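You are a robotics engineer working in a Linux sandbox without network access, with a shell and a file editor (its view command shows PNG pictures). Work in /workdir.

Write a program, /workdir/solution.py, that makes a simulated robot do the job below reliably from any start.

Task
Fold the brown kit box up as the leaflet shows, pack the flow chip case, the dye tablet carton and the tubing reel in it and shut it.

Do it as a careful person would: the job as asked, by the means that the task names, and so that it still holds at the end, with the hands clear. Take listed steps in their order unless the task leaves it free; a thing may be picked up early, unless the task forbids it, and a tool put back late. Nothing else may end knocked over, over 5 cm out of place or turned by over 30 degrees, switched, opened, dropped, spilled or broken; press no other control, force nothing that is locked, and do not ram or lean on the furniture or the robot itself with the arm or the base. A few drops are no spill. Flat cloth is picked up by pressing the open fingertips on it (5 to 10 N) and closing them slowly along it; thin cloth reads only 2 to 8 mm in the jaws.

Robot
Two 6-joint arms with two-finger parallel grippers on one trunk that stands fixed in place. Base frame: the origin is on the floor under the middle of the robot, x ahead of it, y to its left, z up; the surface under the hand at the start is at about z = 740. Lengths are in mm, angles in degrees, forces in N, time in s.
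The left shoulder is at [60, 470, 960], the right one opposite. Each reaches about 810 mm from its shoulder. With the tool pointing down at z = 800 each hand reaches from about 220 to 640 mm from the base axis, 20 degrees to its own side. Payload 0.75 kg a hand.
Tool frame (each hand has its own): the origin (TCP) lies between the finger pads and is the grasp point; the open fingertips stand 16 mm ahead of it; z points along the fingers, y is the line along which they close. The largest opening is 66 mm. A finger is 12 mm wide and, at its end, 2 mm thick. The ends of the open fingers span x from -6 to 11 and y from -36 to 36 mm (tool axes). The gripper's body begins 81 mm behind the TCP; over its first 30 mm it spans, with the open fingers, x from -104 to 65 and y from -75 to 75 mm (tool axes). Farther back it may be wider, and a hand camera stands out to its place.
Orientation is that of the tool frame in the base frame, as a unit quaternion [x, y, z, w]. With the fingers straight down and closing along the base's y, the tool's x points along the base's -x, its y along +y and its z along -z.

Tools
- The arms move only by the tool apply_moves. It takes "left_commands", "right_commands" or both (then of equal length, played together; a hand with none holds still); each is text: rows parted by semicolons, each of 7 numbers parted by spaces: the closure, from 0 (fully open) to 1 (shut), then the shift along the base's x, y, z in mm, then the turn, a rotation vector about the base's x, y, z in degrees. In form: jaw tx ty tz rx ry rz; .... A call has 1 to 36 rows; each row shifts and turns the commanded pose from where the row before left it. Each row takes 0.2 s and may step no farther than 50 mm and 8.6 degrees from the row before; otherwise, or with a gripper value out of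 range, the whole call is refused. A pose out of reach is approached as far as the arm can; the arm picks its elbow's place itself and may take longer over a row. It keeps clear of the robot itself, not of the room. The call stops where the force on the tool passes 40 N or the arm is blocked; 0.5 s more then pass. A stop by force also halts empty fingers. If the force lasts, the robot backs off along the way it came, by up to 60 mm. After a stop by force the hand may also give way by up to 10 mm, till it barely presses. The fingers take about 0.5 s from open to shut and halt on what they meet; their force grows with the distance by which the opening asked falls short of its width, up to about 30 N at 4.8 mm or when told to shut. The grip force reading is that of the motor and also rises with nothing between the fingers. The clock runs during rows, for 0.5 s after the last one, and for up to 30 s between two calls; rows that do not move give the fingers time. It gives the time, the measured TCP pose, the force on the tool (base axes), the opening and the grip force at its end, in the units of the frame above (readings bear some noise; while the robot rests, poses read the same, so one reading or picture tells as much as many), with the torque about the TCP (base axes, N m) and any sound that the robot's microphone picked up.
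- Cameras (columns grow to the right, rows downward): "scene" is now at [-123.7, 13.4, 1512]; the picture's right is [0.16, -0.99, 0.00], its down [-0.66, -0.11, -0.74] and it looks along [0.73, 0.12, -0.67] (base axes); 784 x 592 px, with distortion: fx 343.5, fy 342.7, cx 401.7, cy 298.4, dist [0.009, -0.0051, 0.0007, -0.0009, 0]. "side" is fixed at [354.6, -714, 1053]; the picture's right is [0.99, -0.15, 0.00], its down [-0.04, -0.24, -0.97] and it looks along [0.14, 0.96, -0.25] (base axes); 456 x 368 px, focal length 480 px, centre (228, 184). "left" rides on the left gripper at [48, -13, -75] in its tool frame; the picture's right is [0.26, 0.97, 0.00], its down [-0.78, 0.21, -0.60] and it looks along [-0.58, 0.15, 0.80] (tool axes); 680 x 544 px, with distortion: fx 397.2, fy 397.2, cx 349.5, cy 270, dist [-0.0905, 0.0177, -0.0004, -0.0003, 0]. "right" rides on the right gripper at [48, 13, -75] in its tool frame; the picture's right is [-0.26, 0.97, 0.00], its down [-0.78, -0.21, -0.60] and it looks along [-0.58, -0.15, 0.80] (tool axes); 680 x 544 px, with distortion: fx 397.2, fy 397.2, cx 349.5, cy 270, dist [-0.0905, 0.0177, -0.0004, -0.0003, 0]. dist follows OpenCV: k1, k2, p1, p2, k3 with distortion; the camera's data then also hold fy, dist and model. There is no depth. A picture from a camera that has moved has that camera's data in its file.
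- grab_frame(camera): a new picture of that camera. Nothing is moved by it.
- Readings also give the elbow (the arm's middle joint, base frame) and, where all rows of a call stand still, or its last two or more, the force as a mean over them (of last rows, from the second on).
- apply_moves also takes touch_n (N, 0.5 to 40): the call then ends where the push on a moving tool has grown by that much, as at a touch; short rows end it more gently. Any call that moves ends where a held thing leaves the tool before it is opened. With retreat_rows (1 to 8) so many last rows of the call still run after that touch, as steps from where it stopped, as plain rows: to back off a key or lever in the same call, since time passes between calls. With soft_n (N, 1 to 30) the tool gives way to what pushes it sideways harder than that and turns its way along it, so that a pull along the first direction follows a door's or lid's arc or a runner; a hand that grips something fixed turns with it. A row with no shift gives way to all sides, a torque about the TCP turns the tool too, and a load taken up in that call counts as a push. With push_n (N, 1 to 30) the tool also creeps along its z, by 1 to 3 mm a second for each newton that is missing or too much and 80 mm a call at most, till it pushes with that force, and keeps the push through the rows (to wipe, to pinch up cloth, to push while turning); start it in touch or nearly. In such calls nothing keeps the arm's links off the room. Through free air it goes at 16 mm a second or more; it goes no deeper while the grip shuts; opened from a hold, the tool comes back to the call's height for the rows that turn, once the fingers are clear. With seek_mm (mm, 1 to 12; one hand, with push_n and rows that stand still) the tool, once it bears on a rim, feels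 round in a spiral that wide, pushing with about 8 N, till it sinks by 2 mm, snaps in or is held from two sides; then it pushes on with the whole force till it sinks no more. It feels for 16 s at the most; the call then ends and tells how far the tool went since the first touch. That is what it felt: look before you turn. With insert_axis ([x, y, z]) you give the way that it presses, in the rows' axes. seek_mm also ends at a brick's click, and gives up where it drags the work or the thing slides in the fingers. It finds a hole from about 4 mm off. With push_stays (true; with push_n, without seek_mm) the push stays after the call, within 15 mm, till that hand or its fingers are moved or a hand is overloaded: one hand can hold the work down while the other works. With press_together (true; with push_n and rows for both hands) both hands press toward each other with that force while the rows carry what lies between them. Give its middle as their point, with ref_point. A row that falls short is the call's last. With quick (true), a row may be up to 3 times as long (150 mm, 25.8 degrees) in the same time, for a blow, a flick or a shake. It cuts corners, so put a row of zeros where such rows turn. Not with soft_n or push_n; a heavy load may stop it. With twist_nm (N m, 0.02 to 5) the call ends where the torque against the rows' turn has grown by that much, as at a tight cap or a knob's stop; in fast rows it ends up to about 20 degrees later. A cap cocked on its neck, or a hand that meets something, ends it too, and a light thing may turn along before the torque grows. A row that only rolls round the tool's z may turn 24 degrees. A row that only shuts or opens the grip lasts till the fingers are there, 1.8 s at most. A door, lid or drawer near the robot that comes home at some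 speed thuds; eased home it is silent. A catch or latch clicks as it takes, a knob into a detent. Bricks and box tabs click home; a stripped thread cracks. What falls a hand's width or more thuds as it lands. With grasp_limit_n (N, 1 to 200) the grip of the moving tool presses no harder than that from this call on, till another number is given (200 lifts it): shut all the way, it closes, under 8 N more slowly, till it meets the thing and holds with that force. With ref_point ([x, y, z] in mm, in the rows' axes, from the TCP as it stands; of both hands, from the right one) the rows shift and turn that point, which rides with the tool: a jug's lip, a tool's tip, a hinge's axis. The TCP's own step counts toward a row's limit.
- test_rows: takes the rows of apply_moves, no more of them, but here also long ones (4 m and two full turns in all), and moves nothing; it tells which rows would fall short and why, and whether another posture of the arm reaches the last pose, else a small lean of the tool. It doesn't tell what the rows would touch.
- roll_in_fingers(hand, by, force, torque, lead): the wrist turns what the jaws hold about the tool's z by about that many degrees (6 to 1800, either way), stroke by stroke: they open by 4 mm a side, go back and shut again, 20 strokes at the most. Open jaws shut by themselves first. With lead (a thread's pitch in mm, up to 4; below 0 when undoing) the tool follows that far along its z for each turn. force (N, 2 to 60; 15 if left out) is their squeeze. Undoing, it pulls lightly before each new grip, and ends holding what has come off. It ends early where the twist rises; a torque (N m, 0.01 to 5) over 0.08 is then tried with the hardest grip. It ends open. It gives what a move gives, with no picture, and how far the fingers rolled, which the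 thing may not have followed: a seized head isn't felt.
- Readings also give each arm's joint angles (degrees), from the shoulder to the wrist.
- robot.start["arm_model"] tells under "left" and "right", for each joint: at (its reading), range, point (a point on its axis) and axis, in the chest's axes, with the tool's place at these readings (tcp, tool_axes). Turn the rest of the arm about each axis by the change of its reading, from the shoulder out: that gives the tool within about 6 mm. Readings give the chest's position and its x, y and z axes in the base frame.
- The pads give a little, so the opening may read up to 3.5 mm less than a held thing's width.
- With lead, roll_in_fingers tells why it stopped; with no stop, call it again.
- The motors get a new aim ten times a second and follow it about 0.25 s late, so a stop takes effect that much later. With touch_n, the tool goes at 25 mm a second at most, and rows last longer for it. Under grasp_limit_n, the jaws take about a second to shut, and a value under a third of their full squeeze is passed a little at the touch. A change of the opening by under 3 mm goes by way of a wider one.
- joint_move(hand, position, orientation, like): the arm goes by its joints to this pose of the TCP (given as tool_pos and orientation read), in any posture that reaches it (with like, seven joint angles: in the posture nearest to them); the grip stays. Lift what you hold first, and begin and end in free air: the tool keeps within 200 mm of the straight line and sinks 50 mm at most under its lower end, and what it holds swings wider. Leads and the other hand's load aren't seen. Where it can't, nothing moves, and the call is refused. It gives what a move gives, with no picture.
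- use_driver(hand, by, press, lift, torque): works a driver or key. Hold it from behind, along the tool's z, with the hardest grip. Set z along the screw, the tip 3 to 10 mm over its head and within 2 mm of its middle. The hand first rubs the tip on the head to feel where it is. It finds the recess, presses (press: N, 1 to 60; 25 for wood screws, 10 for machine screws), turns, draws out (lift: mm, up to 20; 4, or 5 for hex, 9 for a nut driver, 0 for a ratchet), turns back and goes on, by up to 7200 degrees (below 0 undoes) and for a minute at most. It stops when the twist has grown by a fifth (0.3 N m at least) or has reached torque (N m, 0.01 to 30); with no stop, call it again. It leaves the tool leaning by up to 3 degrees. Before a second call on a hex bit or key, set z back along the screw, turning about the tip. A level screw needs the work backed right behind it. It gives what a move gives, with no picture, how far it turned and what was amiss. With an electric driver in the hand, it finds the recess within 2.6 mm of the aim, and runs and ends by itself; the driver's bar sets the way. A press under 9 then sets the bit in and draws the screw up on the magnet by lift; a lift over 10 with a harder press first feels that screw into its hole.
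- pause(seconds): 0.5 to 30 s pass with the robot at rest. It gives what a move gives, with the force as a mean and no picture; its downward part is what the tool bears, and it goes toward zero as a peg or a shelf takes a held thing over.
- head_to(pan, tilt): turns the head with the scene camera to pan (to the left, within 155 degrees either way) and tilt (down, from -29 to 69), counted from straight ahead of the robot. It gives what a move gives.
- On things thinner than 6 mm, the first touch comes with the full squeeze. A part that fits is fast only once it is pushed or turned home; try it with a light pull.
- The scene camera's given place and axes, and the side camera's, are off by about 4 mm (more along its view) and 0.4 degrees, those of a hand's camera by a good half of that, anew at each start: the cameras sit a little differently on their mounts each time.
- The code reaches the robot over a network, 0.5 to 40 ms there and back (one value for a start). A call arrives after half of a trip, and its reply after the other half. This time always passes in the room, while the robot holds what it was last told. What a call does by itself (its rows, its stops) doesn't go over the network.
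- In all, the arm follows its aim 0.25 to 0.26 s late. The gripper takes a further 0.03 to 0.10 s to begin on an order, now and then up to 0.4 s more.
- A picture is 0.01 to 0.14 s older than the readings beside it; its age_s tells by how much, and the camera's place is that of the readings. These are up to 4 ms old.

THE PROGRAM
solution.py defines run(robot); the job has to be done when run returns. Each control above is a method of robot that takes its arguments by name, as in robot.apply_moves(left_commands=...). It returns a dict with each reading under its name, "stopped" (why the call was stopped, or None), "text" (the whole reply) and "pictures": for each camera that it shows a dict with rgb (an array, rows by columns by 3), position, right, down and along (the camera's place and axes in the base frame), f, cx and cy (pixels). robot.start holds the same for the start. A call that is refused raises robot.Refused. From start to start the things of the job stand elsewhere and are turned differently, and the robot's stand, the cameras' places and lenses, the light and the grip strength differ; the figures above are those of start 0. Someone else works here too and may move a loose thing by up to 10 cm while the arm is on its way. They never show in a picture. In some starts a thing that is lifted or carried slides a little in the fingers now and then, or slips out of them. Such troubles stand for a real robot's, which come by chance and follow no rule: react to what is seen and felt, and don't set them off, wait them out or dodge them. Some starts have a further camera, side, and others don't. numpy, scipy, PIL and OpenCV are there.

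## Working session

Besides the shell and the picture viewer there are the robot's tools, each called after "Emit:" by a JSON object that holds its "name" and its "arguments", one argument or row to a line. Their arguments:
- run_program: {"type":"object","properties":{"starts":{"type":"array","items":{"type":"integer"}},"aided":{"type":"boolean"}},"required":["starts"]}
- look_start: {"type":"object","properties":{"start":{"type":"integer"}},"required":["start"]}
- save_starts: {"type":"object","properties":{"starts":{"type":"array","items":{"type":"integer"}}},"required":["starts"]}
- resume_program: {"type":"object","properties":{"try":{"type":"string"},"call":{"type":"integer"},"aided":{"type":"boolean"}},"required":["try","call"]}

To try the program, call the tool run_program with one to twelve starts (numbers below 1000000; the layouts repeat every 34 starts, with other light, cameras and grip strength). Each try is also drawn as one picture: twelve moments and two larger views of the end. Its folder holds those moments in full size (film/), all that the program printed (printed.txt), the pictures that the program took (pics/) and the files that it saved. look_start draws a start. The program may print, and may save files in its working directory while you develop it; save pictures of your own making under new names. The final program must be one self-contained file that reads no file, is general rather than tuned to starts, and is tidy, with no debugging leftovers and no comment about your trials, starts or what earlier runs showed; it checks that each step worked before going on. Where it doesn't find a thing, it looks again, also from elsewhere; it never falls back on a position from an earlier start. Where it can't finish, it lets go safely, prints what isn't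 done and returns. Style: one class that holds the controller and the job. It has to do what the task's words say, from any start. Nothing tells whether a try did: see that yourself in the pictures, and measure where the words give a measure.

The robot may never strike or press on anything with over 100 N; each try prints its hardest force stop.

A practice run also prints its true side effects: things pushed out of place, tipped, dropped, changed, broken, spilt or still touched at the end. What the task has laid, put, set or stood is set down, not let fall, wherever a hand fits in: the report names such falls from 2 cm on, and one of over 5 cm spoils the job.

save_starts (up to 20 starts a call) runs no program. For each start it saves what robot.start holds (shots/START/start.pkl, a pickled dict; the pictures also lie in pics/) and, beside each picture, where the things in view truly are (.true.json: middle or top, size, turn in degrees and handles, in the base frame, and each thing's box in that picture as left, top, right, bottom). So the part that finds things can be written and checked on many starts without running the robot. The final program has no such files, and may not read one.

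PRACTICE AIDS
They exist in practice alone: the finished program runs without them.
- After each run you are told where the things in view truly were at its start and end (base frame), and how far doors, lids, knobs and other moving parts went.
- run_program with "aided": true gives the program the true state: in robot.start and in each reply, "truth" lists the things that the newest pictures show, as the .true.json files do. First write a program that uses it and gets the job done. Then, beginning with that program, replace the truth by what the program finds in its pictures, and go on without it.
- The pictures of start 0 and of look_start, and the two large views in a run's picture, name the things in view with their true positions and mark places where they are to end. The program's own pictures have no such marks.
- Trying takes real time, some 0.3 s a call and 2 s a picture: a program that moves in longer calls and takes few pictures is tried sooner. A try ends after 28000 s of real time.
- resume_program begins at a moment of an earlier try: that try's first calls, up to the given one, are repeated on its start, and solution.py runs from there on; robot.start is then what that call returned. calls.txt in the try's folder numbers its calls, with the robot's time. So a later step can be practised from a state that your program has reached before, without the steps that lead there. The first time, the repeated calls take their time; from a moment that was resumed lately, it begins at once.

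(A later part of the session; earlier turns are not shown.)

View /tmp/ends66.png

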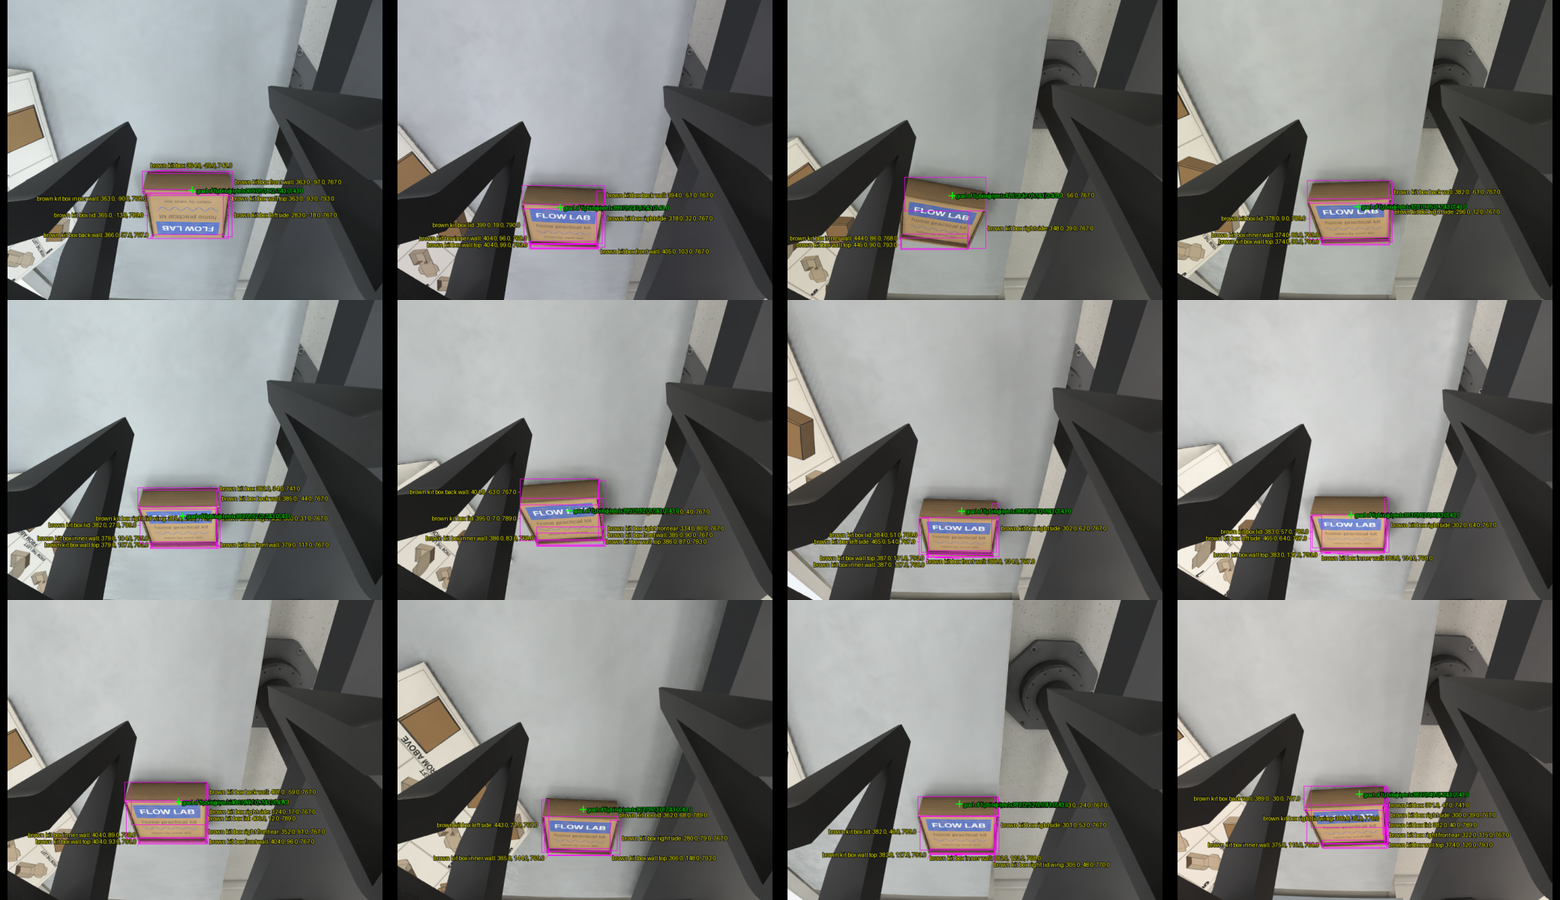

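```bash
cd /workdir && cmp solution.py old/solution_1705.py && echo same && ls runs | tail -3
```

```text
same
066_start123
066_start124
066_start125
```

Emit:
{"name": "run_program", "arguments": {
  "starts": [103,104,105,107,108,110,111,130,131,132,134,126]
}}

```text
start 103: the program ran to its end; ended at 1750 s after 770 calls; force stops 0; side effects: none; picture: runs/067_start103/film.png
truly, at the start (base frame, mm): brown kit box middle [366.0, 23.0, 741.0], turned 149.0 degrees; flow chip case middle [406.0, 277.0, 749.0], turned -19.0 degrees; brown kit box inside top [365.0, 22.0, 743.0], turned 149.0 degrees; dye tablet carton middle [480.0, 377.0, 749.0], turned -176.0 degrees; tubing reel middle [431.0, -431.0, 749.0], turned -108.0 degrees; brown kit box inner wall middle [449.0, 160.0, 741.0], turned to -0.0 degrees (shut 90.0, open 0.0); brown kit box right front ear middle [328.0, 166.0, 741.0], turned to -0.0 degrees (shut 90.0, open 0.0); brown kit box wall top middle [434.0, 135.0, 741.0], turned to -0.0 degrees (shut 90.0, open 0.0); brown kit box front wall middle [419.0, 111.0, 741.0], turned to -0.0 degrees (shut 90.0, open 0.0); brown kit box back wall middle [313.0, -64.0, 741.0], turned to -0.0 degrees (shut 90.0, open 0.0); brown kit box right back ear middle [222.0, -9.0, 741.0], turned to 0.0 degrees (shut 90.0, open 0.0); brown kit box right side middle [274.0, 79.0, 741.0], turned to -0.0 degrees (shut 90.0, open 0.0); brown kit box lid middle [263.0, -147.0, 741.0], turned to 0.0 degrees (shut 90.0, open 0.0); brown kit box left front ear middle [511.0, 55.0, 741.0], turned to -0.0 degrees (shut 90.0, open 0.0); brown kit box right lid wing middle [179.0, -100.0, 741.0], turned to 0.0 degrees (shut 90.0, open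 0.0); brown kit box left back ear middle [405.0, -119.0, 741.0], turned to 0.0 degrees (shut 90.0, open 0.0)
truly, at the end (base frame, mm): brown kit box middle [382.0, 39.0, 741.0], turned 173.0 degrees; flow chip case middle [350.0, 49.0, 752.0], turned 83.0 degrees; brown kit box inside top [382.0, 37.0, 743.0], turned 173.0 degrees; dye tablet carton middle [414.0, 58.0, 752.0], turned -7.0 degrees; tubing reel middle [405.0, -2.0, 752.0], turned 172.0 degrees; brown kit box wall top middle [391.0, 112.0, 793.0], turned to 81.4 degrees (shut 90.0, open 0.0); brown kit box right front ear middle [339.0, 118.0, 767.0], turned to 89.6 degrees (shut 90.0, open 0.0); brown kit box front wall middle [392.0, 115.0, 767.0], turned to 89.5 degrees (shut 90.0, open 0.0); brown kit box inner wall middle [391.0, 108.0, 768.0], turned to 97.7 degrees (shut 90.0, open 0.0); brown kit box lid flap middle [390.0, 103.0, 767.0], turned to 85.9 degrees (shut 90.0, open 0.0); brown kit box left front ear middle [443.0, 105.0, 767.0], turned to 89.6 degrees (shut 90.0, open 0.0); brown kit box lid middle [382.0, 32.0, 790.0], turned to 93.9 degrees (shut 90.0, open 0.0); brown kit box right side middle [301.0, 49.0, 767.0], turned to 89.7 degrees (shut 90.0, open 0.0); brown kit box right lid wing middle [306.0, 44.0, 771.0], turned to 92.5 degrees (shut 90.0, open 0.0); brown kit box back wall middle [373.0, -38.0, 767.0], turned to 88.0 degrees (shut 90.0, open 0.0); brown kit box left back ear middle [426.0, -39.0, 767.0], turned to 92.6 degrees (shut 90.0, open 0.0)
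truly, parts that move: brown kit box inner wall turns from 90 (shut) to 0 (open) degrees: -0 at the start, -0 to 100.5 on the way, 97.7 at the end; brown kit box right front ear turns from 90 (shut) to 0 (open) degrees: -0 at the start, -19.9 to 148.5 on the way, 89.6 at the end; brown kit box wall top turns from 90 (shut) to 0 (open) degrees: -0 at the start, -0.1 to 96.7 on the way, 81.4 at the end; brown kit box front wall turns from 90 (shut) to 0 (open) degrees: -0 at the start, -0.3 to 91.5 on the way, 89.5 at the end; brown kit box back wall turns from 90 (shut) to 0 (open) degrees: -0 at the start, -2.6 to 90.6 on the way, 88 at the end; brown kit box right back ear turns from 90 (shut) to 0 (open) degrees: 0 at the start, -19.9 to 159.7 on the way, 92.4 at the end; brown kit box right side turns from 90 (shut) to 0 (open) degrees: -0 at the start, -0 to 143.4 on the way, 89.7 at the end; brown kit box lid turns from 90 (shut) to 0 (open) degrees: 0 at the start, 0 to 93.9 on the way, 93.9 at the end
The box is folded, packed and shut.

start 104: the program ran to its end; ended at 1906 s after 821 calls; force stops 0; side effects: none; picture: runs/067_start104/film.png
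truly, at the start (base frame, mm): brown kit box middle [409.0, 7.0, 741.0], turned -174.0 degrees; flow chip case middle [539.0, 295.0, 749.0], turned 75.0 degrees; brown kit box inside top [409.0, 6.0, 743.0], turned -174.0 degrees; dye tablet carton middle [351.0, 259.0, 749.0], turned 76.0 degrees; tubing reel middle [324.0, -370.0, 749.0], turned -8.0 degrees; brown kit box right back ear middle [312.0, -105.0, 741.0], turned to 0.0 degrees (shut 90.0, open 0.0); brown kit box right lid wing middle [333.0, -204.0, 741.0], turned to 0.0 degrees (shut 90.0, open 0.0); brown kit box back wall middle [419.0, -95.0, 741.0], turned to -0.0 degrees (shut 90.0, open 0.0); brown kit box right front ear middle [292.0, 98.0, 741.0], turned to -0.0 degrees (shut 90.0, open 0.0); brown kit box inner wall middle [393.0, 166.0, 741.0], turned to -0.0 degrees (shut 90.0, open 0.0); brown kit box wall top middle [395.0, 138.0, 741.0], turned to -0.0 degrees (shut 90.0, open 0.0); brown kit box right side middle [302.0, -4.0, 741.0], turned to -0.0 degrees (shut 90.0, open 0.0); brown kit box lid middle [429.0, -191.0, 741.0], turned to 0.0 degrees (shut 90.0, open 0.0); brown kit box front wall middle [398.0, 109.0, 741.0], turned to -0.0 degrees (shut 90.0, open 0.0); brown kit box lid flap middle [438.0, -283.0, 741.0], turned to 0.0 degrees (shut 90.0, open 0.0); brown kit box left back ear middle [525.0, -83.0, 741.0], turned to 0.0 degrees (shut 90.0, open 0.0)
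truly, at the end (base frame, mm): brown kit box middle [386.0, 23.0, 741.0], turned -175.0 degrees; flow chip case middle [353.0, 27.0, 752.0], turned -86.0 degrees; brown kit box inside top [386.0, 21.0, 743.0], turned -175.0 degrees; dye tablet carton middle [414.0, 54.0, 752.0], turned -173.0 degrees; tubing reel middle [420.0, -12.0, 752.0], turned -165.0 degrees; brown kit box wall top middle [379.0, 96.0, 793.0], turned to 79.7 degrees (shut 90.0, open 0.0); brown kit box front wall middle [379.0, 99.0, 767.0], turned to 89.5 degrees (shut 90.0, open 0.0); brown kit box right front ear middle [327.0, 92.0, 767.0], turned to 89.6 degrees (shut 90.0, open 0.0); brown kit box inner wall middle [380.0, 92.0, 769.0], turned to 99.4 degrees (shut 90.0, open 0.0); brown kit box left front ear middle [432.0, 100.0, 767.0], turned to 89.6 degrees (shut 90.0, open 0.0); brown kit box lid flap middle [380.0, 88.0, 765.0], turned to 84.8 degrees (shut 90.0, open 0.0); brown kit box right back ear middle [339.0, -55.0, 767.0], turned to 89.8 degrees (shut 90.0, open 0.0); brown kit box back wall middle [392.0, -55.0, 767.0], turned to 87.7 degrees (shut 90.0, open 0.0); brown kit box left back ear middle [445.0, -46.0, 767.0], turned to 89.8 degrees (shut 90.0, open 0.0); brown kit box lid middle [386.0, 16.0, 789.0], turned to 94.9 degrees (shut 90.0, open 0.0); brown kit box right side middle [304.0, 16.0, 767.0], turned to 89.7 degrees (shut 90.0, open 0.0)
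truly, parts that move: brown kit box right back ear turns from 90 (shut) to 0 (open) degrees: 0 at the start, -14.5 to 154.9 on the way, 89.8 at the end; brown kit box right lid wing turns from 90 (shut) to 0 (open) degrees: 0 at the start, -0.4 to 156.3 on the way, 91.9 at the end; brown kit box back wall turns from 90 (shut) to 0 (open) degrees: -0 at the start, -3.1 to 89.6 on the way, 87.7 at the end; brown kit box right front ear turns from 90 (shut) to 0 (open) degrees: -0 at the start, -14.5 to 153.4 on the way, 89.6 at the end; brown kit box inner wall turns from 90 (shut) to 0 (open) degrees: -0 at the start, -0 to 100.3 on the way, 99.4 at the end; brown kit box wall top turns from 90 (shut) to 0 (open) degrees: -0 at the start, -0.1 to 94.2 on the way, 79.7 at the end; brown kit box right side turns from 90 (shut) to 0 (open) degrees: -0 at the start, -0 to 141.6 on the way, 89.7 at the end; brown kit box lid turns from 90 (shut) to 0 (open) degrees: 0 at the start, 0 to 94.9 on the way, 94.9 at the end
The box is folded, packed and shut.

start 105: the program ran to its end; ended at 1811 s after 786 calls; force stops 0; side effects: none; picture: runs/067_start105/film.png
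truly, at the start (base frame, mm): brown kit box middle [450.0, 32.0, 741.0], turned 168.0 degrees; flow chip case middle [578.0, 276.0, 749.0], turned 16.0 degrees; brown kit box inside top [450.0, 30.0, 743.0], turned 168.0 degrees; dye tablet carton middle [460.0, 310.0, 749.0], turned -54.0 degrees; tubing reel middle [434.0, -351.0, 749.0], turned -164.0 degrees; brown kit box right back ear middle [325.0, -46.0, 741.0], turned to 0.0 degrees (shut 90.0, open 0.0); brown kit box right lid wing middle [315.0, -147.0, 741.0], turned to 0.0 degrees (shut 90.0, open 0.0); brown kit box right side middle [345.0, 54.0, 741.0], turned to -0.0 degrees (shut 90.0, open 0.0); brown kit box back wall middle [430.0, -68.0, 741.0], turned to -0.0 degrees (shut 90.0, open 0.0); brown kit box lid middle [410.0, -163.0, 741.0], turned to -0.0 degrees (shut 90.0, open 0.0); brown kit box lid flap middle [392.0, -254.0, 741.0], turned to 0.0 degrees (shut 90.0, open 0.0); brown kit box right front ear middle [366.0, 154.0, 741.0], turned to -0.0 degrees (shut 90.0, open 0.0); brown kit box left lid wing middle [504.0, -186.0, 741.0], turned to 0.0 degrees (shut 90.0, open 0.0); brown kit box left back ear middle [535.0, -89.0, 741.0], turned to 0.0 degrees (shut 90.0, open 0.0); brown kit box front wall middle [471.0, 132.0, 741.0], turned to -0.0 degrees (shut 90.0, open 0.0); brown kit box left side middle [555.0, 10.0, 741.0], turned to -0.0 degrees (shut 90.0, open 0.0)
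truly, at the end (base frame, mm): brown kit box middle [403.0, 16.0, 741.0], turned 179.0 degrees; flow chip case middle [372.0, 22.0, 752.0], turned 89.0 degrees; brown kit box inside top [403.0, 14.0, 743.0], turned 179.0 degrees; dye tablet carton middle [436.0, 42.0, 752.0], turned 180.0 degrees; tubing reel middle [433.0, -21.0, 752.0], turned 86.0 degrees; brown kit box wall top middle [404.0, 89.0, 793.0], turned to 79.1 degrees (shut 90.0, open 0.0); brown kit box right front ear middle [352.0, 90.0, 767.0], turned to 89.6 degrees (shut 90.0, open 0.0); brown kit box front wall middle [404.0, 93.0, 767.0], turned to 89.6 degrees (shut 90.0, open 0.0); brown kit box inner wall middle [404.0, 86.0, 769.0], turned to 99.9 degrees (shut 90.0, open 0.0); brown kit box lid flap middle [404.0, 81.0, 765.0], turned to 85.2 degrees (shut 90.0, open 0.0); brown kit box left front ear middle [457.0, 88.0, 767.0], turned to 89.6 degrees (shut 90.0, open 0.0); brown kit box right back ear middle [348.0, -55.0, 767.0], turned to 92.1 degrees (shut 90.0, open 0.0); brown kit box back wall middle [401.0, -62.0, 767.0], turned to 88.0 degrees (shut 90.0, open 0.0); brown kit box left back ear middle [454.0, -57.0, 767.0], turned to 92.1 degrees (shut 90.0, open 0.0); brown kit box right side middle [321.0, 18.0, 767.0], turned to 89.8 degrees (shut 90.0, open 0.0); brown kit box lid middle [403.0, 9.0, 789.0], turned to 94.7 degrees (shut 90.0, open 0.0)
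truly, parts that move: brown kit box right back ear turns from 90 (shut) to 0 (open) degrees: 0 at the start, -17 to 157.6 on the way, 92.1 at the end; brown kit box right lid wing turns from 90 (shut) to 0 (open) degrees: 0 at the start, -0.4 to 155.9 on the way, 92.4 at the end; brown kit box right side turns from 90 (shut) to 0 (open) degrees: -0 at the start, -0 to 142.3 on the way, 89.8 at the end; brown kit box back wall turns from 90 (shut) to 0 (open) degrees: -0 at the start, -3.1 to 90.3 on the way, 88 at the end; brown kit box lid turns from 90 (shut) to 0 (open) degrees: -0 at the start, -0 to 94.7 on the way, 94.7 at the end; brown kit box lid flap turns from 90 (shut) to 0 (open) degrees: 0 at the start, 0 to 114.9 on the way, 85.2 at the end; brown kit box right front ear turns from 90 (shut) to 0 (open) degrees: -0 at the start, -17.1 to 148.9 on the way, 89.6 at the end; brown kit box left lid wing turns from 90 (shut) to 0 (open) degrees: 0 at the start, 0 to 157.3 on the way, 93.1 at the end
The box is folded, packed and shut.

start 107: the program ran to its end; ended at 1782 s after 781 calls; force stops 0; side effects: none; picture: runs/067_start107/film.png
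truly, at the start (base frame, mm): brown kit box middle [444.0, 14.0, 741.0], turned 153.0 degrees; flow chip case middle [451.0, 317.0, 749.0], turned -47.0 degrees; brown kit box inside top [444.0, 12.0, 743.0], turned 153.0 degrees; dye tablet carton middle [659.0, 196.0, 749.0], turned -102.0 degrees; tubing reel middle [486.0, -401.0, 749.0], turned 27.0 degrees; brown kit box right front ear middle [396.0, 154.0, 741.0], turned to -0.0 degrees (shut 90.0, open 0.0); brown kit box back wall middle [398.0, -77.0, 741.0], turned to -0.0 degrees (shut 90.0, open 0.0); brown kit box right back ear middle [303.0, -28.0, 741.0], turned to 0.0 degrees (shut 90.0, open 0.0); brown kit box lid middle [353.0, -163.0, 741.0], turned to 0.0 degrees (shut 90.0, open 0.0); brown kit box right lid wing middle [266.0, -122.0, 741.0], turned to 0.0 degrees (shut 90.0, open 0.0); brown kit box inner wall middle [517.0, 156.0, 741.0], turned to -0.0 degrees (shut 90.0, open 0.0); brown kit box wall top middle [504.0, 131.0, 741.0], turned to -0.0 degrees (shut 90.0, open 0.0); brown kit box front wall middle [491.0, 105.0, 741.0], turned to -0.0 degrees (shut 90.0, open 0.0); brown kit box right side middle [349.0, 63.0, 741.0], turned to -0.0 degrees (shut 90.0, open 0.0); brown kit box left lid wing middle [438.0, -210.0, 741.0], turned to 0.0 degrees (shut 90.0, open 0.0); brown kit box lid flap middle [311.0, -246.0, 741.0], turned to 0.0 degrees (shut 90.0, open 0.0)
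truly, at the end (base frame, mm): brown kit box middle [396.0, 31.0, 741.0], turned 169.0 degrees; flow chip case middle [365.0, 44.0, 752.0], turned 80.0 degrees; brown kit box inside top [395.0, 30.0, 743.0], turned 169.0 degrees; dye tablet carton middle [430.0, 48.0, 752.0], turned -11.0 degrees; tubing reel middle [416.0, -7.0, 752.0], turned 93.0 degrees; brown kit box wall top middle [410.0, 104.0, 793.0], turned to 80.6 degrees (shut 90.0, open 0.0); brown kit box right front ear middle [358.0, 113.0, 767.0], turned to 89.6 degrees (shut 90.0, open 0.0); brown kit box front wall middle [410.0, 107.0, 767.0], turned to 89.5 degrees (shut 90.0, open 0.0); brown kit box inner wall middle [409.0, 100.0, 768.0], turned to 98.5 degrees (shut 90.0, open 0.0); brown kit box lid flap middle [408.0, 95.0, 765.0], turned to 84.8 degrees (shut 90.0, open 0.0); brown kit box left front ear middle [461.0, 94.0, 767.0], turned to 89.6 degrees (shut 90.0, open 0.0); brown kit box right side middle [316.0, 47.0, 767.0], turned to 89.7 degrees (shut 90.0, open 0.0); brown kit box right lid wing middle [319.0, 41.0, 770.0], turned to 90.9 degrees (shut 90.0, open 0.0); brown kit box back wall middle [381.0, -45.0, 767.0], turned to 87.7 degrees (shut 90.0, open 0.0); brown kit box lid middle [394.0, 25.0, 789.0], turned to 94.9 degrees (shut 90.0, open 0.0); brown kit box left back ear middle [434.0, -50.0, 767.0], turned to 89.8 degrees (shut 90.0, open 0.0)
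truly, parts that move: brown kit box right front ear turns from 90 (shut) to 0 (open) degrees: -0 at the start, -19.7 to 152.4 on the way, 89.6 at the end; brown kit box back wall turns from 90 (shut) to 0 (open) degrees: -0 at the start, -3.2 to 90.6 on the way, 87.7 at the end; brown kit box right back ear turns from 90 (shut) to 0 (open) degrees: 0 at the start, -19.6 to 163.6 on the way, 89.9 at the end; brown kit box lid turns from 90 (shut) to 0 (open) degrees: 0 at the start, 0 to 94.9 on the way, 94.9 at the end; brown kit box right lid wing turns from 90 (shut) to 0 (open) degrees: 0 at the start, 0 to 153.6 on the way, 90.9 at the end; brown kit box inner wall turns from 90 (shut) to 0 (open) degrees: -0 at the start, -0 to 100.2 on the way, 98.5 at the end; brown kit box wall top turns from 90 (shut) to 0 (open) degrees: -0 at the start, -0.1 to 95.2 on the way, 80.6 at the end; brown kit box front wall turns from 90 (shut) to 0 (open) degrees: -0 at the start, -0.3 to 91.4 on the way, 89.5 at the end
Setback: the tubing reel is not in the fingers
The box is folded, packed and shut.

start 108: the program ran to its end; ended at 1834 s after 804 calls; force stops 0; side effects: none; picture: runs/067_start108/film.png
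truly, at the start (base frame, mm): brown kit box middle [382.0, 20.0, 741.0], turned -157.0 degrees; flow chip case middle [316.0, 262.0, 749.0], turned 122.0 degrees; brown kit box inside top [382.0, 18.0, 743.0], turned -157.0 degrees; dye tablet carton middle [374.0, 384.0, 749.0], turned -64.0 degrees; tubing reel middle [387.0, -392.0, 749.0], turned 65.0 degrees; brown kit box right back ear middle [323.0, -116.0, 741.0], turned to 0.0 degrees (shut 90.0, open 0.0); brown kit box back wall middle [422.0, -74.0, 741.0], turned to -0.0 degrees (shut 90.0, open 0.0); brown kit box right side middle [283.0, -22.0, 741.0], turned to -0.0 degrees (shut 90.0, open 0.0); brown kit box right lid wing middle [372.0, -204.0, 741.0], turned to 0.0 degrees (shut 90.0, open 0.0); brown kit box lid middle [460.0, -164.0, 741.0], turned to 0.0 degrees (shut 90.0, open 0.0); brown kit box left back ear middle [520.0, -32.0, 741.0], turned to 0.0 degrees (shut 90.0, open 0.0); brown kit box right front ear middle [243.0, 72.0, 741.0], turned to -0.0 degrees (shut 90.0, open 0.0); brown kit box front wall middle [342.0, 114.0, 741.0], turned to -0.0 degrees (shut 90.0, open 0.0); brown kit box left side middle [480.0, 62.0, 741.0], turned to -0.0 degrees (shut 90.0, open 0.0); brown kit box left front ear middle [440.0, 156.0, 741.0], turned to -0.0 degrees (shut 90.0, open 0.0); brown kit box left lid wing middle [550.0, -129.0, 741.0], turned to 0.0 degrees (shut 90.0, open 0.0)
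truly, at the end (base frame, mm): brown kit box middle [391.0, 46.0, 741.0], turned -178.0 degrees; flow chip case middle [359.0, 51.0, 752.0], turned -88.0 degrees; brown kit box inside top [392.0, 44.0, 743.0], turned -178.0 degrees; dye tablet carton middle [418.0, 68.0, 752.0], turned 2.0 degrees; tubing reel middle [420.0, 12.0, 752.0], turned 66.0 degrees; brown kit box wall top middle [389.0, 119.0, 793.0], turned to 78.1 degrees (shut 90.0, open 0.0); brown kit box right front ear middle [337.0, 117.0, 767.0], turned to 89.6 degrees (shut 90.0, open 0.0); brown kit box front wall middle [389.0, 122.0, 767.0], turned to 89.6 degrees (shut 90.0, open 0.0); brown kit box inner wall middle [389.0, 115.0, 769.0], turned to 101.0 degrees (shut 90.0, open 0.0); brown kit box lid flap middle [389.0, 111.0, 765.0], turned to 84.9 degrees (shut 90.0, open 0.0); brown kit box left front ear middle [441.0, 121.0, 767.0], turned to 89.6 degrees (shut 90.0, open 0.0); brown kit box lid middle [392.0, 39.0, 789.0], turned to 94.9 degrees (shut 90.0, open 0.0); brown kit box right side middle [310.0, 43.0, 767.0], turned to 89.7 degrees (shut 90.0, open 0.0); brown kit box right lid wing middle [316.0, 38.0, 770.0], turned to 93.3 degrees (shut 90.0, open 0.0); brown kit box right back ear middle [341.0, -29.0, 767.0], turned to 89.8 degrees (shut 90.0, open 0.0); brown kit box back wall middle [394.0, -32.0, 767.0], turned to 87.7 degrees (shut 90.0, open 0.0)
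truly, parts that move: brown kit box right back ear turns from 90 (shut) to 0 (open) degrees: 0 at the start, -21.4 to 156.2 on the way, 89.8 at the end; brown kit box back wall turns from 90 (shut) to 0 (open) degrees: -0 at the start, -2.9 to 88 on the way, 87.7 at the end; brown kit box right side turns from 90 (shut) to 0 (open) degrees: -0 at the start, -0 to 143.9 on the way, 89.7 at the end; brown kit box right lid wing turns from 90 (shut) to 0 (open) degrees: 0 at the start, 0 to 158.1 on the way, 93.3 at the end; brown kit box lid turns from 90 (shut) to 0 (open) degrees: 0 at the start, 0 to 94.9 on the way, 94.9 at the end; brown kit box left back ear turns from 90 (shut) to 0 (open) degrees: 0 at the start, -12.9 to 151 on the way, 89.8 at the end; brown kit box right front ear turns from 90 (shut) to 0 (open) degrees: -0 at the start, -21.4 to 151.6 on the way, 89.6 at the end; brown kit box front wall turns from 90 (shut) to 0 (open) degrees: -0 at the start, -0.1 to 91.1 on the way, 89.6 at the end
The box is folded, packed and shut.

start 110: the program ran to its end; ended at 1830 s after 786 calls; force stops 0; side effects: none; picture: runs/067_start110/film.png
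truly, at the start (base frame, mm): brown kit box middle [395.0, -67.0, 741.0], turned -170.0 degrees; flow chip case middle [415.0, 224.0, 749.0], turned -87.0 degrees; brown kit box inside top [395.0, -69.0, 743.0], turned -170.0 degrees; dye tablet carton middle [320.0, 267.0, 749.0], turned -13.0 degrees; tubing reel middle [276.0, -424.0, 749.0], turned -158.0 degrees; brown kit box inner wall middle [366.0, 90.0, 741.0], turned to -0.0 degrees (shut 90.0, open 0.0); brown kit box wall top middle [371.0, 62.0, 741.0], turned to -0.0 degrees (shut 90.0, open 0.0); brown kit box front wall middle [377.0, 33.0, 741.0], turned to -0.0 degrees (shut 90.0, open 0.0); brown kit box right front ear middle [271.0, 14.0, 741.0], turned to -0.0 degrees (shut 90.0, open 0.0); brown kit box left front ear middle [482.0, 53.0, 741.0], turned to -0.0 degrees (shut 90.0, open 0.0); brown kit box right back ear middle [308.0, -187.0, 741.0], turned to 0.0 degrees (shut 90.0, open 0.0); brown kit box back wall middle [413.0, -168.0, 741.0], turned to -0.0 degrees (shut 90.0, open 0.0); brown kit box right lid wing middle [337.0, -284.0, 741.0], turned to 0.0 degrees (shut 90.0, open 0.0); brown kit box lid middle [431.0, -263.0, 741.0], turned to 0.0 degrees (shut 90.0, open 0.0); brown kit box right side middle [290.0, -87.0, 741.0], turned to -0.0 degrees (shut 90.0, open 0.0); brown kit box left back ear middle [519.0, -148.0, 741.0], turned to 0.0 degrees (shut 90.0, open 0.0)
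truly, at the end (base frame, mm): brown kit box middle [397.0, 37.0, 741.0], turned 173.0 degrees; flow chip case middle [367.0, 45.0, 752.0], turned 83.0 degrees; brown kit box inside top [397.0, 36.0, 743.0], turned 173.0 degrees; dye tablet carton middle [426.0, 54.0, 752.0], turned 173.0 degrees; tubing reel middle [420.0, -2.0, 752.0], turned 2.0 degrees; brown kit box wall top middle [405.0, 110.0, 793.0], turned to 82.2 degrees (shut 90.0, open 0.0); brown kit box right front ear middle [353.0, 116.0, 767.0], turned to 89.6 degrees (shut 90.0, open 0.0); brown kit box front wall middle [406.0, 114.0, 767.0], turned to 89.5 degrees (shut 90.0, open 0.0); brown kit box inner wall middle [405.0, 106.0, 768.0], turned to 96.9 degrees (shut 90.0, open 0.0); brown kit box lid flap middle [404.0, 102.0, 765.0], turned to 84.9 degrees (shut 90.0, open 0.0); brown kit box left front ear middle [457.0, 104.0, 767.0], turned to 89.6 degrees (shut 90.0, open 0.0); brown kit box right side middle [316.0, 47.0, 767.0], turned to 89.7 degrees (shut 90.0, open 0.0); brown kit box right lid wing middle [321.0, 41.0, 770.0], turned to 93.9 degrees (shut 90.0, open 0.0); brown kit box lid middle [396.0, 30.0, 789.0], turned to 94.9 degrees (shut 90.0, open 0.0); brown kit box back wall middle [388.0, -40.0, 767.0], turned to 87.7 degrees (shut 90.0, open 0.0); brown kit box right back ear middle [336.0, -29.0, 767.0], turned to 89.8 degrees (shut 90.0, open 0.0)
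truly, parts that move: brown kit box inner wall turns from 90 (shut) to 0 (open) degrees: -0 at the start, -0 to 100 on the way, 96.9 at the end; brown kit box wall top turns from 90 (shut) to 0 (open) degrees: -0 at the start, -0.1 to 96 on the way, 82.2 at the end; brown kit box front wall turns from 90 (shut) to 0 (open) degrees: -0 at the start, -0.2 to 91.5 on the way, 89.5 at the end; brown kit box right front ear turns from 90 (shut) to 0 (open) degrees: -0 at the start, -23.1 to 149.5 on the way, 89.6 at the end; brown kit box left front ear turns from 90 (shut) to 0 (open) degrees: -0 at the start, -11.3 to 149.7 on the way, 89.6 at the end; brown kit box right back ear turns from 90 (shut) to 0 (open) degrees: 0 at the start, -23 to 159.9 on the way, 89.8 at the end; brown kit box back wall turns from 90 (shut) to 0 (open) degrees: -0 at the start, -3.1 to 90.6 on the way, 87.7 at the end; brown kit box right lid wing turns from 90 (shut) to 0 (open) degrees: 0 at the start, 0 to 158.5 on the way, 93.9 at the end
The box is folded, packed and shut.

start 111: the program ran to its end; ended at 1778 s after 764 calls; force stops 0; side effects: none; picture: runs/067_start111/film.png
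truly, at the start (base frame, mm): brown kit box middle [470.0, 89.0, 741.0], turned 152.0 degrees; flow chip case middle [391.0, 271.0, 749.0], turned 21.0 degrees; brown kit box inside top [469.0, 87.0, 743.0], turned 152.0 degrees; dye tablet carton middle [374.0, 359.0, 749.0], turned -32.0 degrees; tubing reel middle [521.0, -333.0, 749.0], turned 34.0 degrees; brown kit box right front ear middle [424.0, 230.0, 741.0], turned to -0.0 degrees (shut 90.0, open 0.0); brown kit box right lid wing middle [289.0, -43.0, 741.0], turned to 0.0 degrees (shut 90.0, open 0.0); brown kit box right side middle [375.0, 140.0, 741.0], turned to -0.0 degrees (shut 90.0, open 0.0); brown kit box lid middle [375.0, -87.0, 741.0], turned to -0.0 degrees (shut 90.0, open 0.0); brown kit box right back ear middle [327.0, 50.0, 741.0], turned to 0.0 degrees (shut 90.0, open 0.0); brown kit box lid flap middle [331.0, -168.0, 741.0], turned to 0.0 degrees (shut 90.0, open 0.0); brown kit box back wall middle [421.0, -1.0, 741.0], turned to -0.0 degrees (shut 90.0, open 0.0); brown kit box front wall middle [518.0, 179.0, 741.0], turned to -0.0 degrees (shut 90.0, open 0.0); brown kit box wall top middle [532.0, 204.0, 741.0], turned to -0.0 degrees (shut 90.0, open 0.0); brown kit box inner wall middle [546.0, 229.0, 741.0], turned to -0.0 degrees (shut 90.0, open 0.0); brown kit box left lid wing middle [458.0, -135.0, 741.0], turned to 0.0 degrees (shut 90.0, open 0.0)
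truly, at the end (base frame, mm): brown kit box middle [424.0, 27.0, 741.0], turned 173.0 degrees; flow chip case middle [395.0, 34.0, 752.0], turned -97.0 degrees; brown kit box inside top [423.0, 25.0, 743.0], turned 173.0 degrees; dye tablet carton middle [459.0, 52.0, 752.0], turned 173.0 degrees; tubing reel middle [447.0, -12.0, 752.0], turned -19.0 degrees; brown kit box wall top middle [433.0, 100.0, 793.0], turned to 81.7 degrees (shut 90.0, open 0.0); brown kit box right front ear middle [381.0, 107.0, 767.0], turned to 89.6 degrees (shut 90.0, open 0.0); brown kit box front wall middle [433.0, 103.0, 767.0], turned to 89.5 degrees (shut 90.0, open 0.0); brown kit box inner wall middle [432.0, 96.0, 768.0], turned to 97.4 degrees (shut 90.0, open 0.0); brown kit box lid flap middle [432.0, 92.0, 765.0], turned to 85.4 degrees (shut 90.0, open 0.0); brown kit box left front ear middle [485.0, 93.0, 767.0], turned to 89.6 degrees (shut 90.0, open 0.0); brown kit box back wall middle [414.0, -50.0, 767.0], turned to 88.2 degrees (shut 90.0, open 0.0); brown kit box right back ear middle [362.0, -37.0, 767.0], turned to 94.1 degrees (shut 90.0, open 0.0); brown kit box right side middle [343.0, 37.0, 767.0], turned to 89.9 degrees (shut 90.0, open 0.0); brown kit box right lid wing middle [348.0, 32.0, 770.0], turned to 93.8 degrees (shut 90.0, open 0.0); brown kit box left back ear middle [467.0, -53.0, 767.0], turned to 89.5 degrees (shut 90.0, open 0.0)
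truly, parts that move: brown kit box right front ear turns from 90 (shut) to 0 (open) degrees: -0 at the start, -23.7 to 151.2 on the way, 89.6 at the end; brown kit box right lid wing turns from 90 (shut) to 0 (open) degrees: 0 at the start, -0.3 to 158.1 on the way, 93.8 at the end; brown kit box right side turns from 90 (shut) to 0 (open) degrees: -0 at the start, -0.1 to 144.7 on the way, 89.9 at the end; brown kit box lid turns from 90 (shut) to 0 (open) degrees: -0 at the start, -0 to 94.4 on the way, 94.4 at the end; brown kit box right back ear turns from 90 (shut) to 0 (open) degrees: 0 at the start, -23.6 to 164.3 on the way, 94.1 at the end; brown kit box lid flap turns from 90 (shut) to 0 (open) degrees: 0 at the start, -0.1 to 119.8 on the way, 85.4 at the end; brown kit box back wall turns from 90 (shut) to 0 (open) degrees: -0 at the start, -2.4 to 90.5 on the way, 88.2 at the end; brown kit box front wall turns from 90 (shut) to 0 (open) degrees: -0 at the start, -0.3 to 91.6 on the way, 89.5 at the end
The box is folded, packed and shut.

start 130: the program ran to its end; ended at 1854 s after 804 calls; force stops 1, the hardest at 40 N; side effects: none; picture: runs/067_start130/film.png
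truly, at the start (base frame, mm): brown kit box middle [382.0, 32.0, 741.0], turned 168.0 degrees; flow chip case middle [432.0, 329.0, 749.0], turned 60.0 degrees; brown kit box inside top [382.0, 30.0, 743.0], turned 168.0 degrees; dye tablet carton middle [602.0, 243.0, 749.0], turned -87.0 degrees; tubing reel middle [282.0, -362.0, 749.0], turned -142.0 degrees; brown kit box lid middle [340.0, -163.0, 741.0], turned to 0.0 degrees (shut 90.0, open 0.0); brown kit box back wall middle [361.0, -68.0, 741.0], turned to -0.0 degrees (shut 90.0, open 0.0); brown kit box right lid wing middle [245.0, -145.0, 741.0], turned to 0.0 degrees (shut 90.0, open 0.0); brown kit box right back ear middle [256.0, -44.0, 741.0], turned to 0.0 degrees (shut 90.0, open 0.0); brown kit box left lid wing middle [434.0, -186.0, 741.0], turned to 0.0 degrees (shut 90.0, open 0.0); brown kit box lid flap middle [320.0, -253.0, 741.0], turned to 0.0 degrees (shut 90.0, open 0.0); brown kit box inner wall middle [416.0, 188.0, 741.0], turned to -0.0 degrees (shut 90.0, open 0.0); brown kit box left back ear middle [465.0, -90.0, 741.0], turned to 0.0 degrees (shut 90.0, open 0.0); brown kit box right front ear middle [300.0, 155.0, 741.0], turned to -0.0 degrees (shut 90.0, open 0.0); brown kit box wall top middle [410.0, 160.0, 741.0], turned to -0.0 degrees (shut 90.0, open 0.0); brown kit box front wall middle [404.0, 132.0, 741.0], turned to -0.0 degrees (shut 90.0, open 0.0)
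truly, at the end (base frame, mm): brown kit box middle [390.0, 32.0, 741.0], turned 179.0 degrees; flow chip case middle [358.0, 39.0, 752.0], turned -91.0 degrees; brown kit box inside top [390.0, 30.0, 743.0], turned 179.0 degrees; dye tablet carton middle [424.0, 59.0, 752.0], turned 0.0 degrees; tubing reel middle [416.0, -5.0, 752.0], turned 46.0 degrees; brown kit box wall top middle [390.0, 105.0, 793.0], turned to 79.2 degrees (shut 90.0, open 0.0); brown kit box right front ear middle [338.0, 106.0, 767.0], turned to 89.6 degrees (shut 90.0, open 0.0); brown kit box front wall middle [390.0, 108.0, 767.0], turned to 89.5 degrees (shut 90.0, open 0.0); brown kit box inner wall middle [390.0, 101.0, 769.0], turned to 99.8 degrees (shut 90.0, open 0.0); brown kit box lid flap middle [390.0, 97.0, 765.0], turned to 84.9 degrees (shut 90.0, open 0.0); brown kit box left front ear middle [443.0, 104.0, 767.0], turned to 89.6 degrees (shut 90.0, open 0.0); brown kit box back wall middle [389.0, -46.0, 767.0], turned to 87.7 degrees (shut 90.0, open 0.0); brown kit box right back ear middle [336.0, -41.0, 767.0], turned to 89.9 degrees (shut 90.0, open 0.0); brown kit box lid middle [389.0, 25.0, 789.0], turned to 94.9 degrees (shut 90.0, open 0.0); brown kit box left back ear middle [442.0, -42.0, 767.0], turned to 89.9 degrees (shut 90.0, open 0.0); brown kit box right side middle [308.0, 33.0, 767.0], turned to 89.7 degrees (shut 90.0, open 0.0)
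truly, parts that move: brown kit box lid turns from 90 (shut) to 0 (open) degrees: 0 at the start, 0 to 94.9 on the way, 94.9 at the end; brown kit box back wall turns from 90 (shut) to 0 (open) degrees: -0 at the start, -2.7 to 90.5 on the way, 87.7 at the end; brown kit box right lid wing turns from 90 (shut) to 0 (open) degrees: 0 at the start, 0 to 153.9 on the way, 91 at the end; brown kit box right back ear turns from 90 (shut) to 0 (open) degrees: 0 at the start, -14.9 to 157.3 on the way, 89.9 at the end; brown kit box left lid wing turns from 90 (shut) to 0 (open) degrees: 0 at the start, 0 to 153.3 on the way, 90.5 at the end; brown kit box lid flap turns from 90 (shut) to 0 (open) degrees: 0 at the start, -0.7 to 121.6 on the way, 84.9 at the end; brown kit box inner wall turns from 90 (shut) to 0 (open) degrees: -0 at the start, -0 to 102.3 on the way, 99.8 at the end; brown kit box left back ear turns from 90 (shut) to 0 (open) degrees: 0 at the start, -13.1 to 156.3 on the way, 89.9 at the end
Setback: a move ended early: stopped in row 5 (left hand): the force on the tool passed its limit at 40 N (the readings are from after the stop); the commanded pose is now the measured one
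The box is folded, packed and shut.

start 131: the program ran to its end; ended at 1785 s after 762 calls; force stops 0; side effects: none; picture: runs/067_start131/film.png
truly, at the start (base frame, mm): brown kit box middle [426.0, 74.0, 741.0], turned 160.0 degrees; flow chip case middle [342.0, 331.0, 749.0], turned -66.0 degrees; brown kit box inside top [426.0, 73.0, 743.0], turned 160.0 degrees; dye tablet carton middle [573.0, 291.0, 749.0], turned 136.0 degrees; tubing reel middle [638.0, -347.0, 749.0], turned 101.0 degrees; brown kit box lid middle [359.0, -113.0, 741.0], turned to 0.0 degrees (shut 90.0, open 0.0); brown kit box right lid wing middle [267.0, -83.0, 741.0], turned to 0.0 degrees (shut 90.0, open 0.0); brown kit box lid flap middle [327.0, -200.0, 741.0], turned to 0.0 degrees (shut 90.0, open 0.0); brown kit box back wall middle [392.0, -22.0, 741.0], turned to -0.0 degrees (shut 90.0, open 0.0); brown kit box left lid wing middle [448.0, -149.0, 741.0], turned to 0.0 degrees (shut 90.0, open 0.0); brown kit box right back ear middle [291.0, 15.0, 741.0], turned to 0.0 degrees (shut 90.0, open 0.0); brown kit box left back ear middle [492.0, -58.0, 741.0], turned to 0.0 degrees (shut 90.0, open 0.0); brown kit box right side middle [326.0, 111.0, 741.0], turned to -0.0 degrees (shut 90.0, open 0.0); brown kit box right front ear middle [361.0, 207.0, 741.0], turned to -0.0 degrees (shut 90.0, open 0.0); brown kit box front wall middle [461.0, 171.0, 741.0], turned to -0.0 degrees (shut 90.0, open 0.0); brown kit box wall top middle [471.0, 198.0, 741.0], turned to -0.0 degrees (shut 90.0, open 0.0)
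truly, at the end (base frame, mm): brown kit box middle [408.0, 26.0, 741.0], turned 177.0 degrees; flow chip case middle [377.0, 35.0, 752.0], turned 87.0 degrees; brown kit box inside top [408.0, 24.0, 743.0], turned 177.0 degrees; dye tablet carton middle [443.0, 50.0, 752.0], turned 177.0 degrees; tubing reel middle [434.0, -12.0, 752.0], turned 138.0 degrees; brown kit box wall top middle [413.0, 99.0, 793.0], turned to 79.6 degrees (shut 90.0, open 0.0); brown kit box right front ear middle [360.0, 102.0, 767.0], turned to 89.6 degrees (shut 90.0, open 0.0); brown kit box front wall middle [413.0, 103.0, 767.0], turned to 89.5 degrees (shut 90.0, open 0.0); brown kit box inner wall middle [412.0, 96.0, 769.0], turned to 99.5 degrees (shut 90.0, open 0.0); brown kit box lid flap middle [412.0, 91.0, 765.0], turned to 84.9 degrees (shut 90.0, open 0.0); brown kit box left front ear middle [465.0, 96.0, 767.0], turned to 89.6 degrees (shut 90.0, open 0.0); brown kit box back wall middle [404.0, -51.0, 767.0], turned to 87.7 degrees (shut 90.0, open 0.0); brown kit box right back ear middle [351.0, -44.0, 767.0], turned to 90.0 degrees (shut 90.0, open 0.0); brown kit box right side middle [327.0, 31.0, 767.0], turned to 89.7 degrees (shut 90.0, open 0.0); brown kit box left back ear middle [457.0, -50.0, 767.0], turned to 89.7 degrees (shut 90.0, open 0.0); brown kit box right lid wing middle [332.0, 26.0, 770.0], turned to 92.3 degrees (shut 90.0, open 0.0)
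truly, parts that move: brown kit box lid turns from 90 (shut) to 0 (open) degrees: 0 at the start, 0 to 94.9 on the way, 94.9 at the end; brown kit box right lid wing turns from 90 (shut) to 0 (open) degrees: 0 at the start, -0.5 to 156.1 on the way, 92.3 at the end; brown kit box lid flap turns from 90 (shut) to 0 (open) degrees: 0 at the start, -0.3 to 115.1 on the way, 84.9 at the end; brown kit box back wall turns from 90 (shut) to 0 (open) degrees: -0 at the start, -3.9 to 90.5 on the way, 87.7 at the end; brown kit box left lid wing turns from 90 (shut) to 0 (open) degrees: 0 at the start, -0.1 to 157.3 on the way, 92.9 at the end; brown kit box right back ear turns from 90 (shut) to 0 (open) degrees: 0 at the start, -23.5 to 165.2 on the way, 90 at the end; brown kit box left back ear turns from 90 (shut) to 0 (open) degrees: 0 at the start, -11.1 to 149.6 on the way, 89.7 at the end; brown kit box right side turns from 90 (shut) to 0 (open) degrees: -0 at the start, -0 to 144.7 on the way, 89.7 at the end
The box is folded, packed and shut.

start 132: the program ran to its end; ended at 1990 s after 837 calls; force stops 0; side effects: none; picture: runs/067_start132/film.png
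truly, at the start (base frame, mm): brown kit box middle [300.0, 67.0, 741.0], turned 164.0 degrees; flow chip case middle [413.0, 410.0, 749.0], turned -61.0 degrees; brown kit box inside top [299.0, 65.0, 743.0], turned 164.0 degrees; dye tablet carton middle [584.0, 191.0, 749.0], turned 144.0 degrees; tubing reel middle [433.0, -365.0, 749.0], turned 158.0 degrees; brown kit box left back ear middle [375.0, -60.0, 741.0], turned to 0.0 degrees (shut 90.0, open 0.0); brown kit box back wall middle [272.0, -31.0, 741.0], turned to -0.0 degrees (shut 90.0, open 0.0); brown kit box left lid wing middle [337.0, -154.0, 741.0], turned to 0.0 degrees (shut 90.0, open 0.0); brown kit box left side middle [403.0, 37.0, 741.0], turned to -0.0 degrees (shut 90.0, open 0.0); brown kit box lid middle [245.0, -125.0, 741.0], turned to -0.0 degrees (shut 90.0, open 0.0); leaflet middle [619.0, -80.0, 873.0], turned -95.0 degrees; brown kit box lid flap middle [220.0, -214.0, 741.0], turned to 0.0 degrees (shut 90.0, open 0.0); brown kit box front wall middle [328.0, 165.0, 741.0], turned to -0.0 degrees (shut 90.0, open 0.0); brown kit box left front ear middle [431.0, 136.0, 741.0], turned to -0.0 degrees (shut 90.0, open 0.0); brown kit box wall top middle [336.0, 193.0, 741.0], turned to -0.0 degrees (shut 90.0, open 0.0); brown kit box right side middle [197.0, 96.0, 741.0], turned to -0.0 degrees (shut 90.0, open 0.0)
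truly, at the end (base frame, mm): brown kit box middle [385.0, 55.0, 741.0], turned 162.0 degrees; flow chip case middle [355.0, 74.0, 752.0], turned 72.0 degrees; brown kit box inside top [385.0, 53.0, 743.0], turned 162.0 degrees; dye tablet carton middle [420.0, 66.0, 752.0], turned 162.0 degrees; tubing reel middle [401.0, 10.0, 752.0], turned 3.0 degrees; brown kit box right front ear middle [358.0, 141.0, 767.0], turned to 89.6 degrees (shut 90.0, open 0.0); brown kit box wall top middle [408.0, 125.0, 793.0], turned to 81.7 degrees (shut 90.0, open 0.0); brown kit box front wall middle [409.0, 128.0, 767.0], turned to 89.5 degrees (shut 90.0, open 0.0); brown kit box inner wall middle [407.0, 121.0, 768.0], turned to 97.4 degrees (shut 90.0, open 0.0); brown kit box lid flap middle [405.0, 117.0, 765.0], turned to 85.2 degrees (shut 90.0, open 0.0); brown kit box left front ear middle [458.0, 108.0, 767.0], turned to 89.6 degrees (shut 90.0, open 0.0); brown kit box right side middle [308.0, 80.0, 767.0], turned to 89.8 degrees (shut 90.0, open 0.0); brown kit box right lid wing middle [312.0, 74.0, 770.0], turned to 93.6 degrees (shut 90.0, open 0.0); brown kit box lid middle [383.0, 48.0, 789.0], turned to 94.6 degrees (shut 90.0, open 0.0); brown kit box left back ear middle [413.0, -30.0, 767.0], turned to 92.6 degrees (shut 90.0, open 0.0); brown kit box back wall middle [361.0, -19.0, 767.0], turned to 88.0 degrees (shut 90.0, open 0.0)
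truly, parts that move: brown kit box left back ear turns from 90 (shut) to 0 (open) degrees: 0 at the start, -16.4 to 158.3 on the way, 92.6 at the end; brown kit box back wall turns from 90 (shut) to 0 (open) degrees: -0 at the start, -3.3 to 90.6 on the way, 88 at the end; brown kit box left lid wing turns from 90 (shut) to 0 (open) degrees: 0 at the start, 0 to 160.1 on the way, 95.1 at the end; brown kit box left side turns from 90 (shut) to 0 (open) degrees: -0 at the start, -0 to 142.2 on the way, 89.8 at the end; brown kit box lid turns from 90 (shut) to 0 (open) degrees: -0 at the start, -0 to 94.6 on the way, 94.6 at the end; brown kit box lid flap turns from 90 (shut) to 0 (open) degrees: 0 at the start, -0.2 to 112.9 on the way, 85.2 at the end; brown kit box front wall turns from 90 (shut) to 0 (open) degrees: -0 at the start, -0.2 to 91.4 on the way, 89.5 at the end; brown kit box left front ear turns from 90 (shut) to 0 (open) degrees: -0 at the start, -16.4 to 154.1 on the way, 89.6 at the end
Setback: the flow chip case is not in the fingers
Setback: the dye tablet carton is not in the fingers
The box is folded, packed and shut.

start 134: the program ran to its end; ended at 2510 s after 957 calls; force stops 0; side effects: none; picture: runs/067_start134/film.png
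truly, at the start (base frame, mm): brown kit box middle [275.0, 108.0, 741.0], turned -173.0 degrees; flow chip case middle [422.0, 334.0, 749.0], turned 176.0 degrees; brown kit box inside top [275.0, 106.0, 743.0], turned -173.0 degrees; dye tablet carton middle [409.0, 446.0, 749.0], turned -106.0 degrees; tubing reel middle [353.0, -269.0, 749.0], turned 5.0 degrees; brown kit box back wall middle [287.0, 7.0, 741.0], turned to -0.0 degrees (shut 90.0, open 0.0); brown kit box left front ear middle [369.0, 222.0, 741.0], turned to -0.0 degrees (shut 90.0, open 0.0); brown kit box lid middle [298.0, -90.0, 741.0], turned to 0.0 degrees (shut 90.0, open 0.0); brown kit box inner wall middle [256.0, 267.0, 741.0], turned to -0.0 degrees (shut 90.0, open 0.0); brown kit box wall top middle [259.0, 238.0, 741.0], turned to -0.0 degrees (shut 90.0, open 0.0); brown kit box right lid wing middle [202.0, -104.0, 741.0], turned to 0.0 degrees (shut 90.0, open 0.0); brown kit box left back ear middle [393.0, 20.0, 741.0], turned to 0.0 degrees (shut 90.0, open 0.0); brown kit box left lid wing middle [394.0, -82.0, 741.0], turned to 0.0 degrees (shut 90.0, open 0.0); brown kit box front wall middle [263.0, 210.0, 741.0], turned to -0.0 degrees (shut 90.0, open 0.0); brown kit box lid flap middle [309.0, -181.0, 741.0], turned to 0.0 degrees (shut 90.0, open 0.0); brown kit box left side middle [381.0, 121.0, 741.0], turned to -0.0 degrees (shut 90.0, open 0.0)
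truly, at the end (base frame, mm): brown kit box middle [302.0, 22.0, 741.0], turned -171.0 degrees; flow chip case middle [270.0, 22.0, 752.0], turned 100.0 degrees; brown kit box inside top [303.0, 21.0, 743.0], turned -171.0 degrees; dye tablet carton middle [328.0, 48.0, 752.0], turned 10.0 degrees; tubing reel middle [336.0, -6.0, 752.0], turned 16.0 degrees; brown kit box wall top middle [290.0, 95.0, 794.0], turned to 73.7 degrees (shut 90.0, open 0.0); brown kit box left front ear middle [342.0, 103.0, 767.0], turned to 89.6 degrees (shut 90.0, open 0.0); brown kit box front wall middle [290.0, 98.0, 767.0], turned to 89.7 degrees (shut 90.0, open 0.0); brown kit box inner wall middle [291.0, 91.0, 769.0], turned to 105.2 degrees (shut 90.0, open 0.0); brown kit box lid flap middle [292.0, 87.0, 765.0], turned to 84.9 degrees (shut 90.0, open 0.0); brown kit box back wall middle [315.0, -54.0, 767.0], turned to 87.8 degrees (shut 90.0, open 0.0); brown kit box left back ear middle [367.0, -41.0, 767.0], turned to 90.5 degrees (shut 90.0, open 0.0); brown kit box left side middle [383.0, 36.0, 767.0], turned to 89.8 degrees (shut 90.0, open 0.0); brown kit box lid middle [304.0, 16.0, 789.0], turned to 94.9 degrees (shut 90.0, open 0.0); brown kit box left lid wing middle [378.0, 30.0, 770.0], turned to 93.5 degrees (shut 90.0, open 0.0); leaflet middle [563.0, 43.0, 873.0], turned -89.0 degrees
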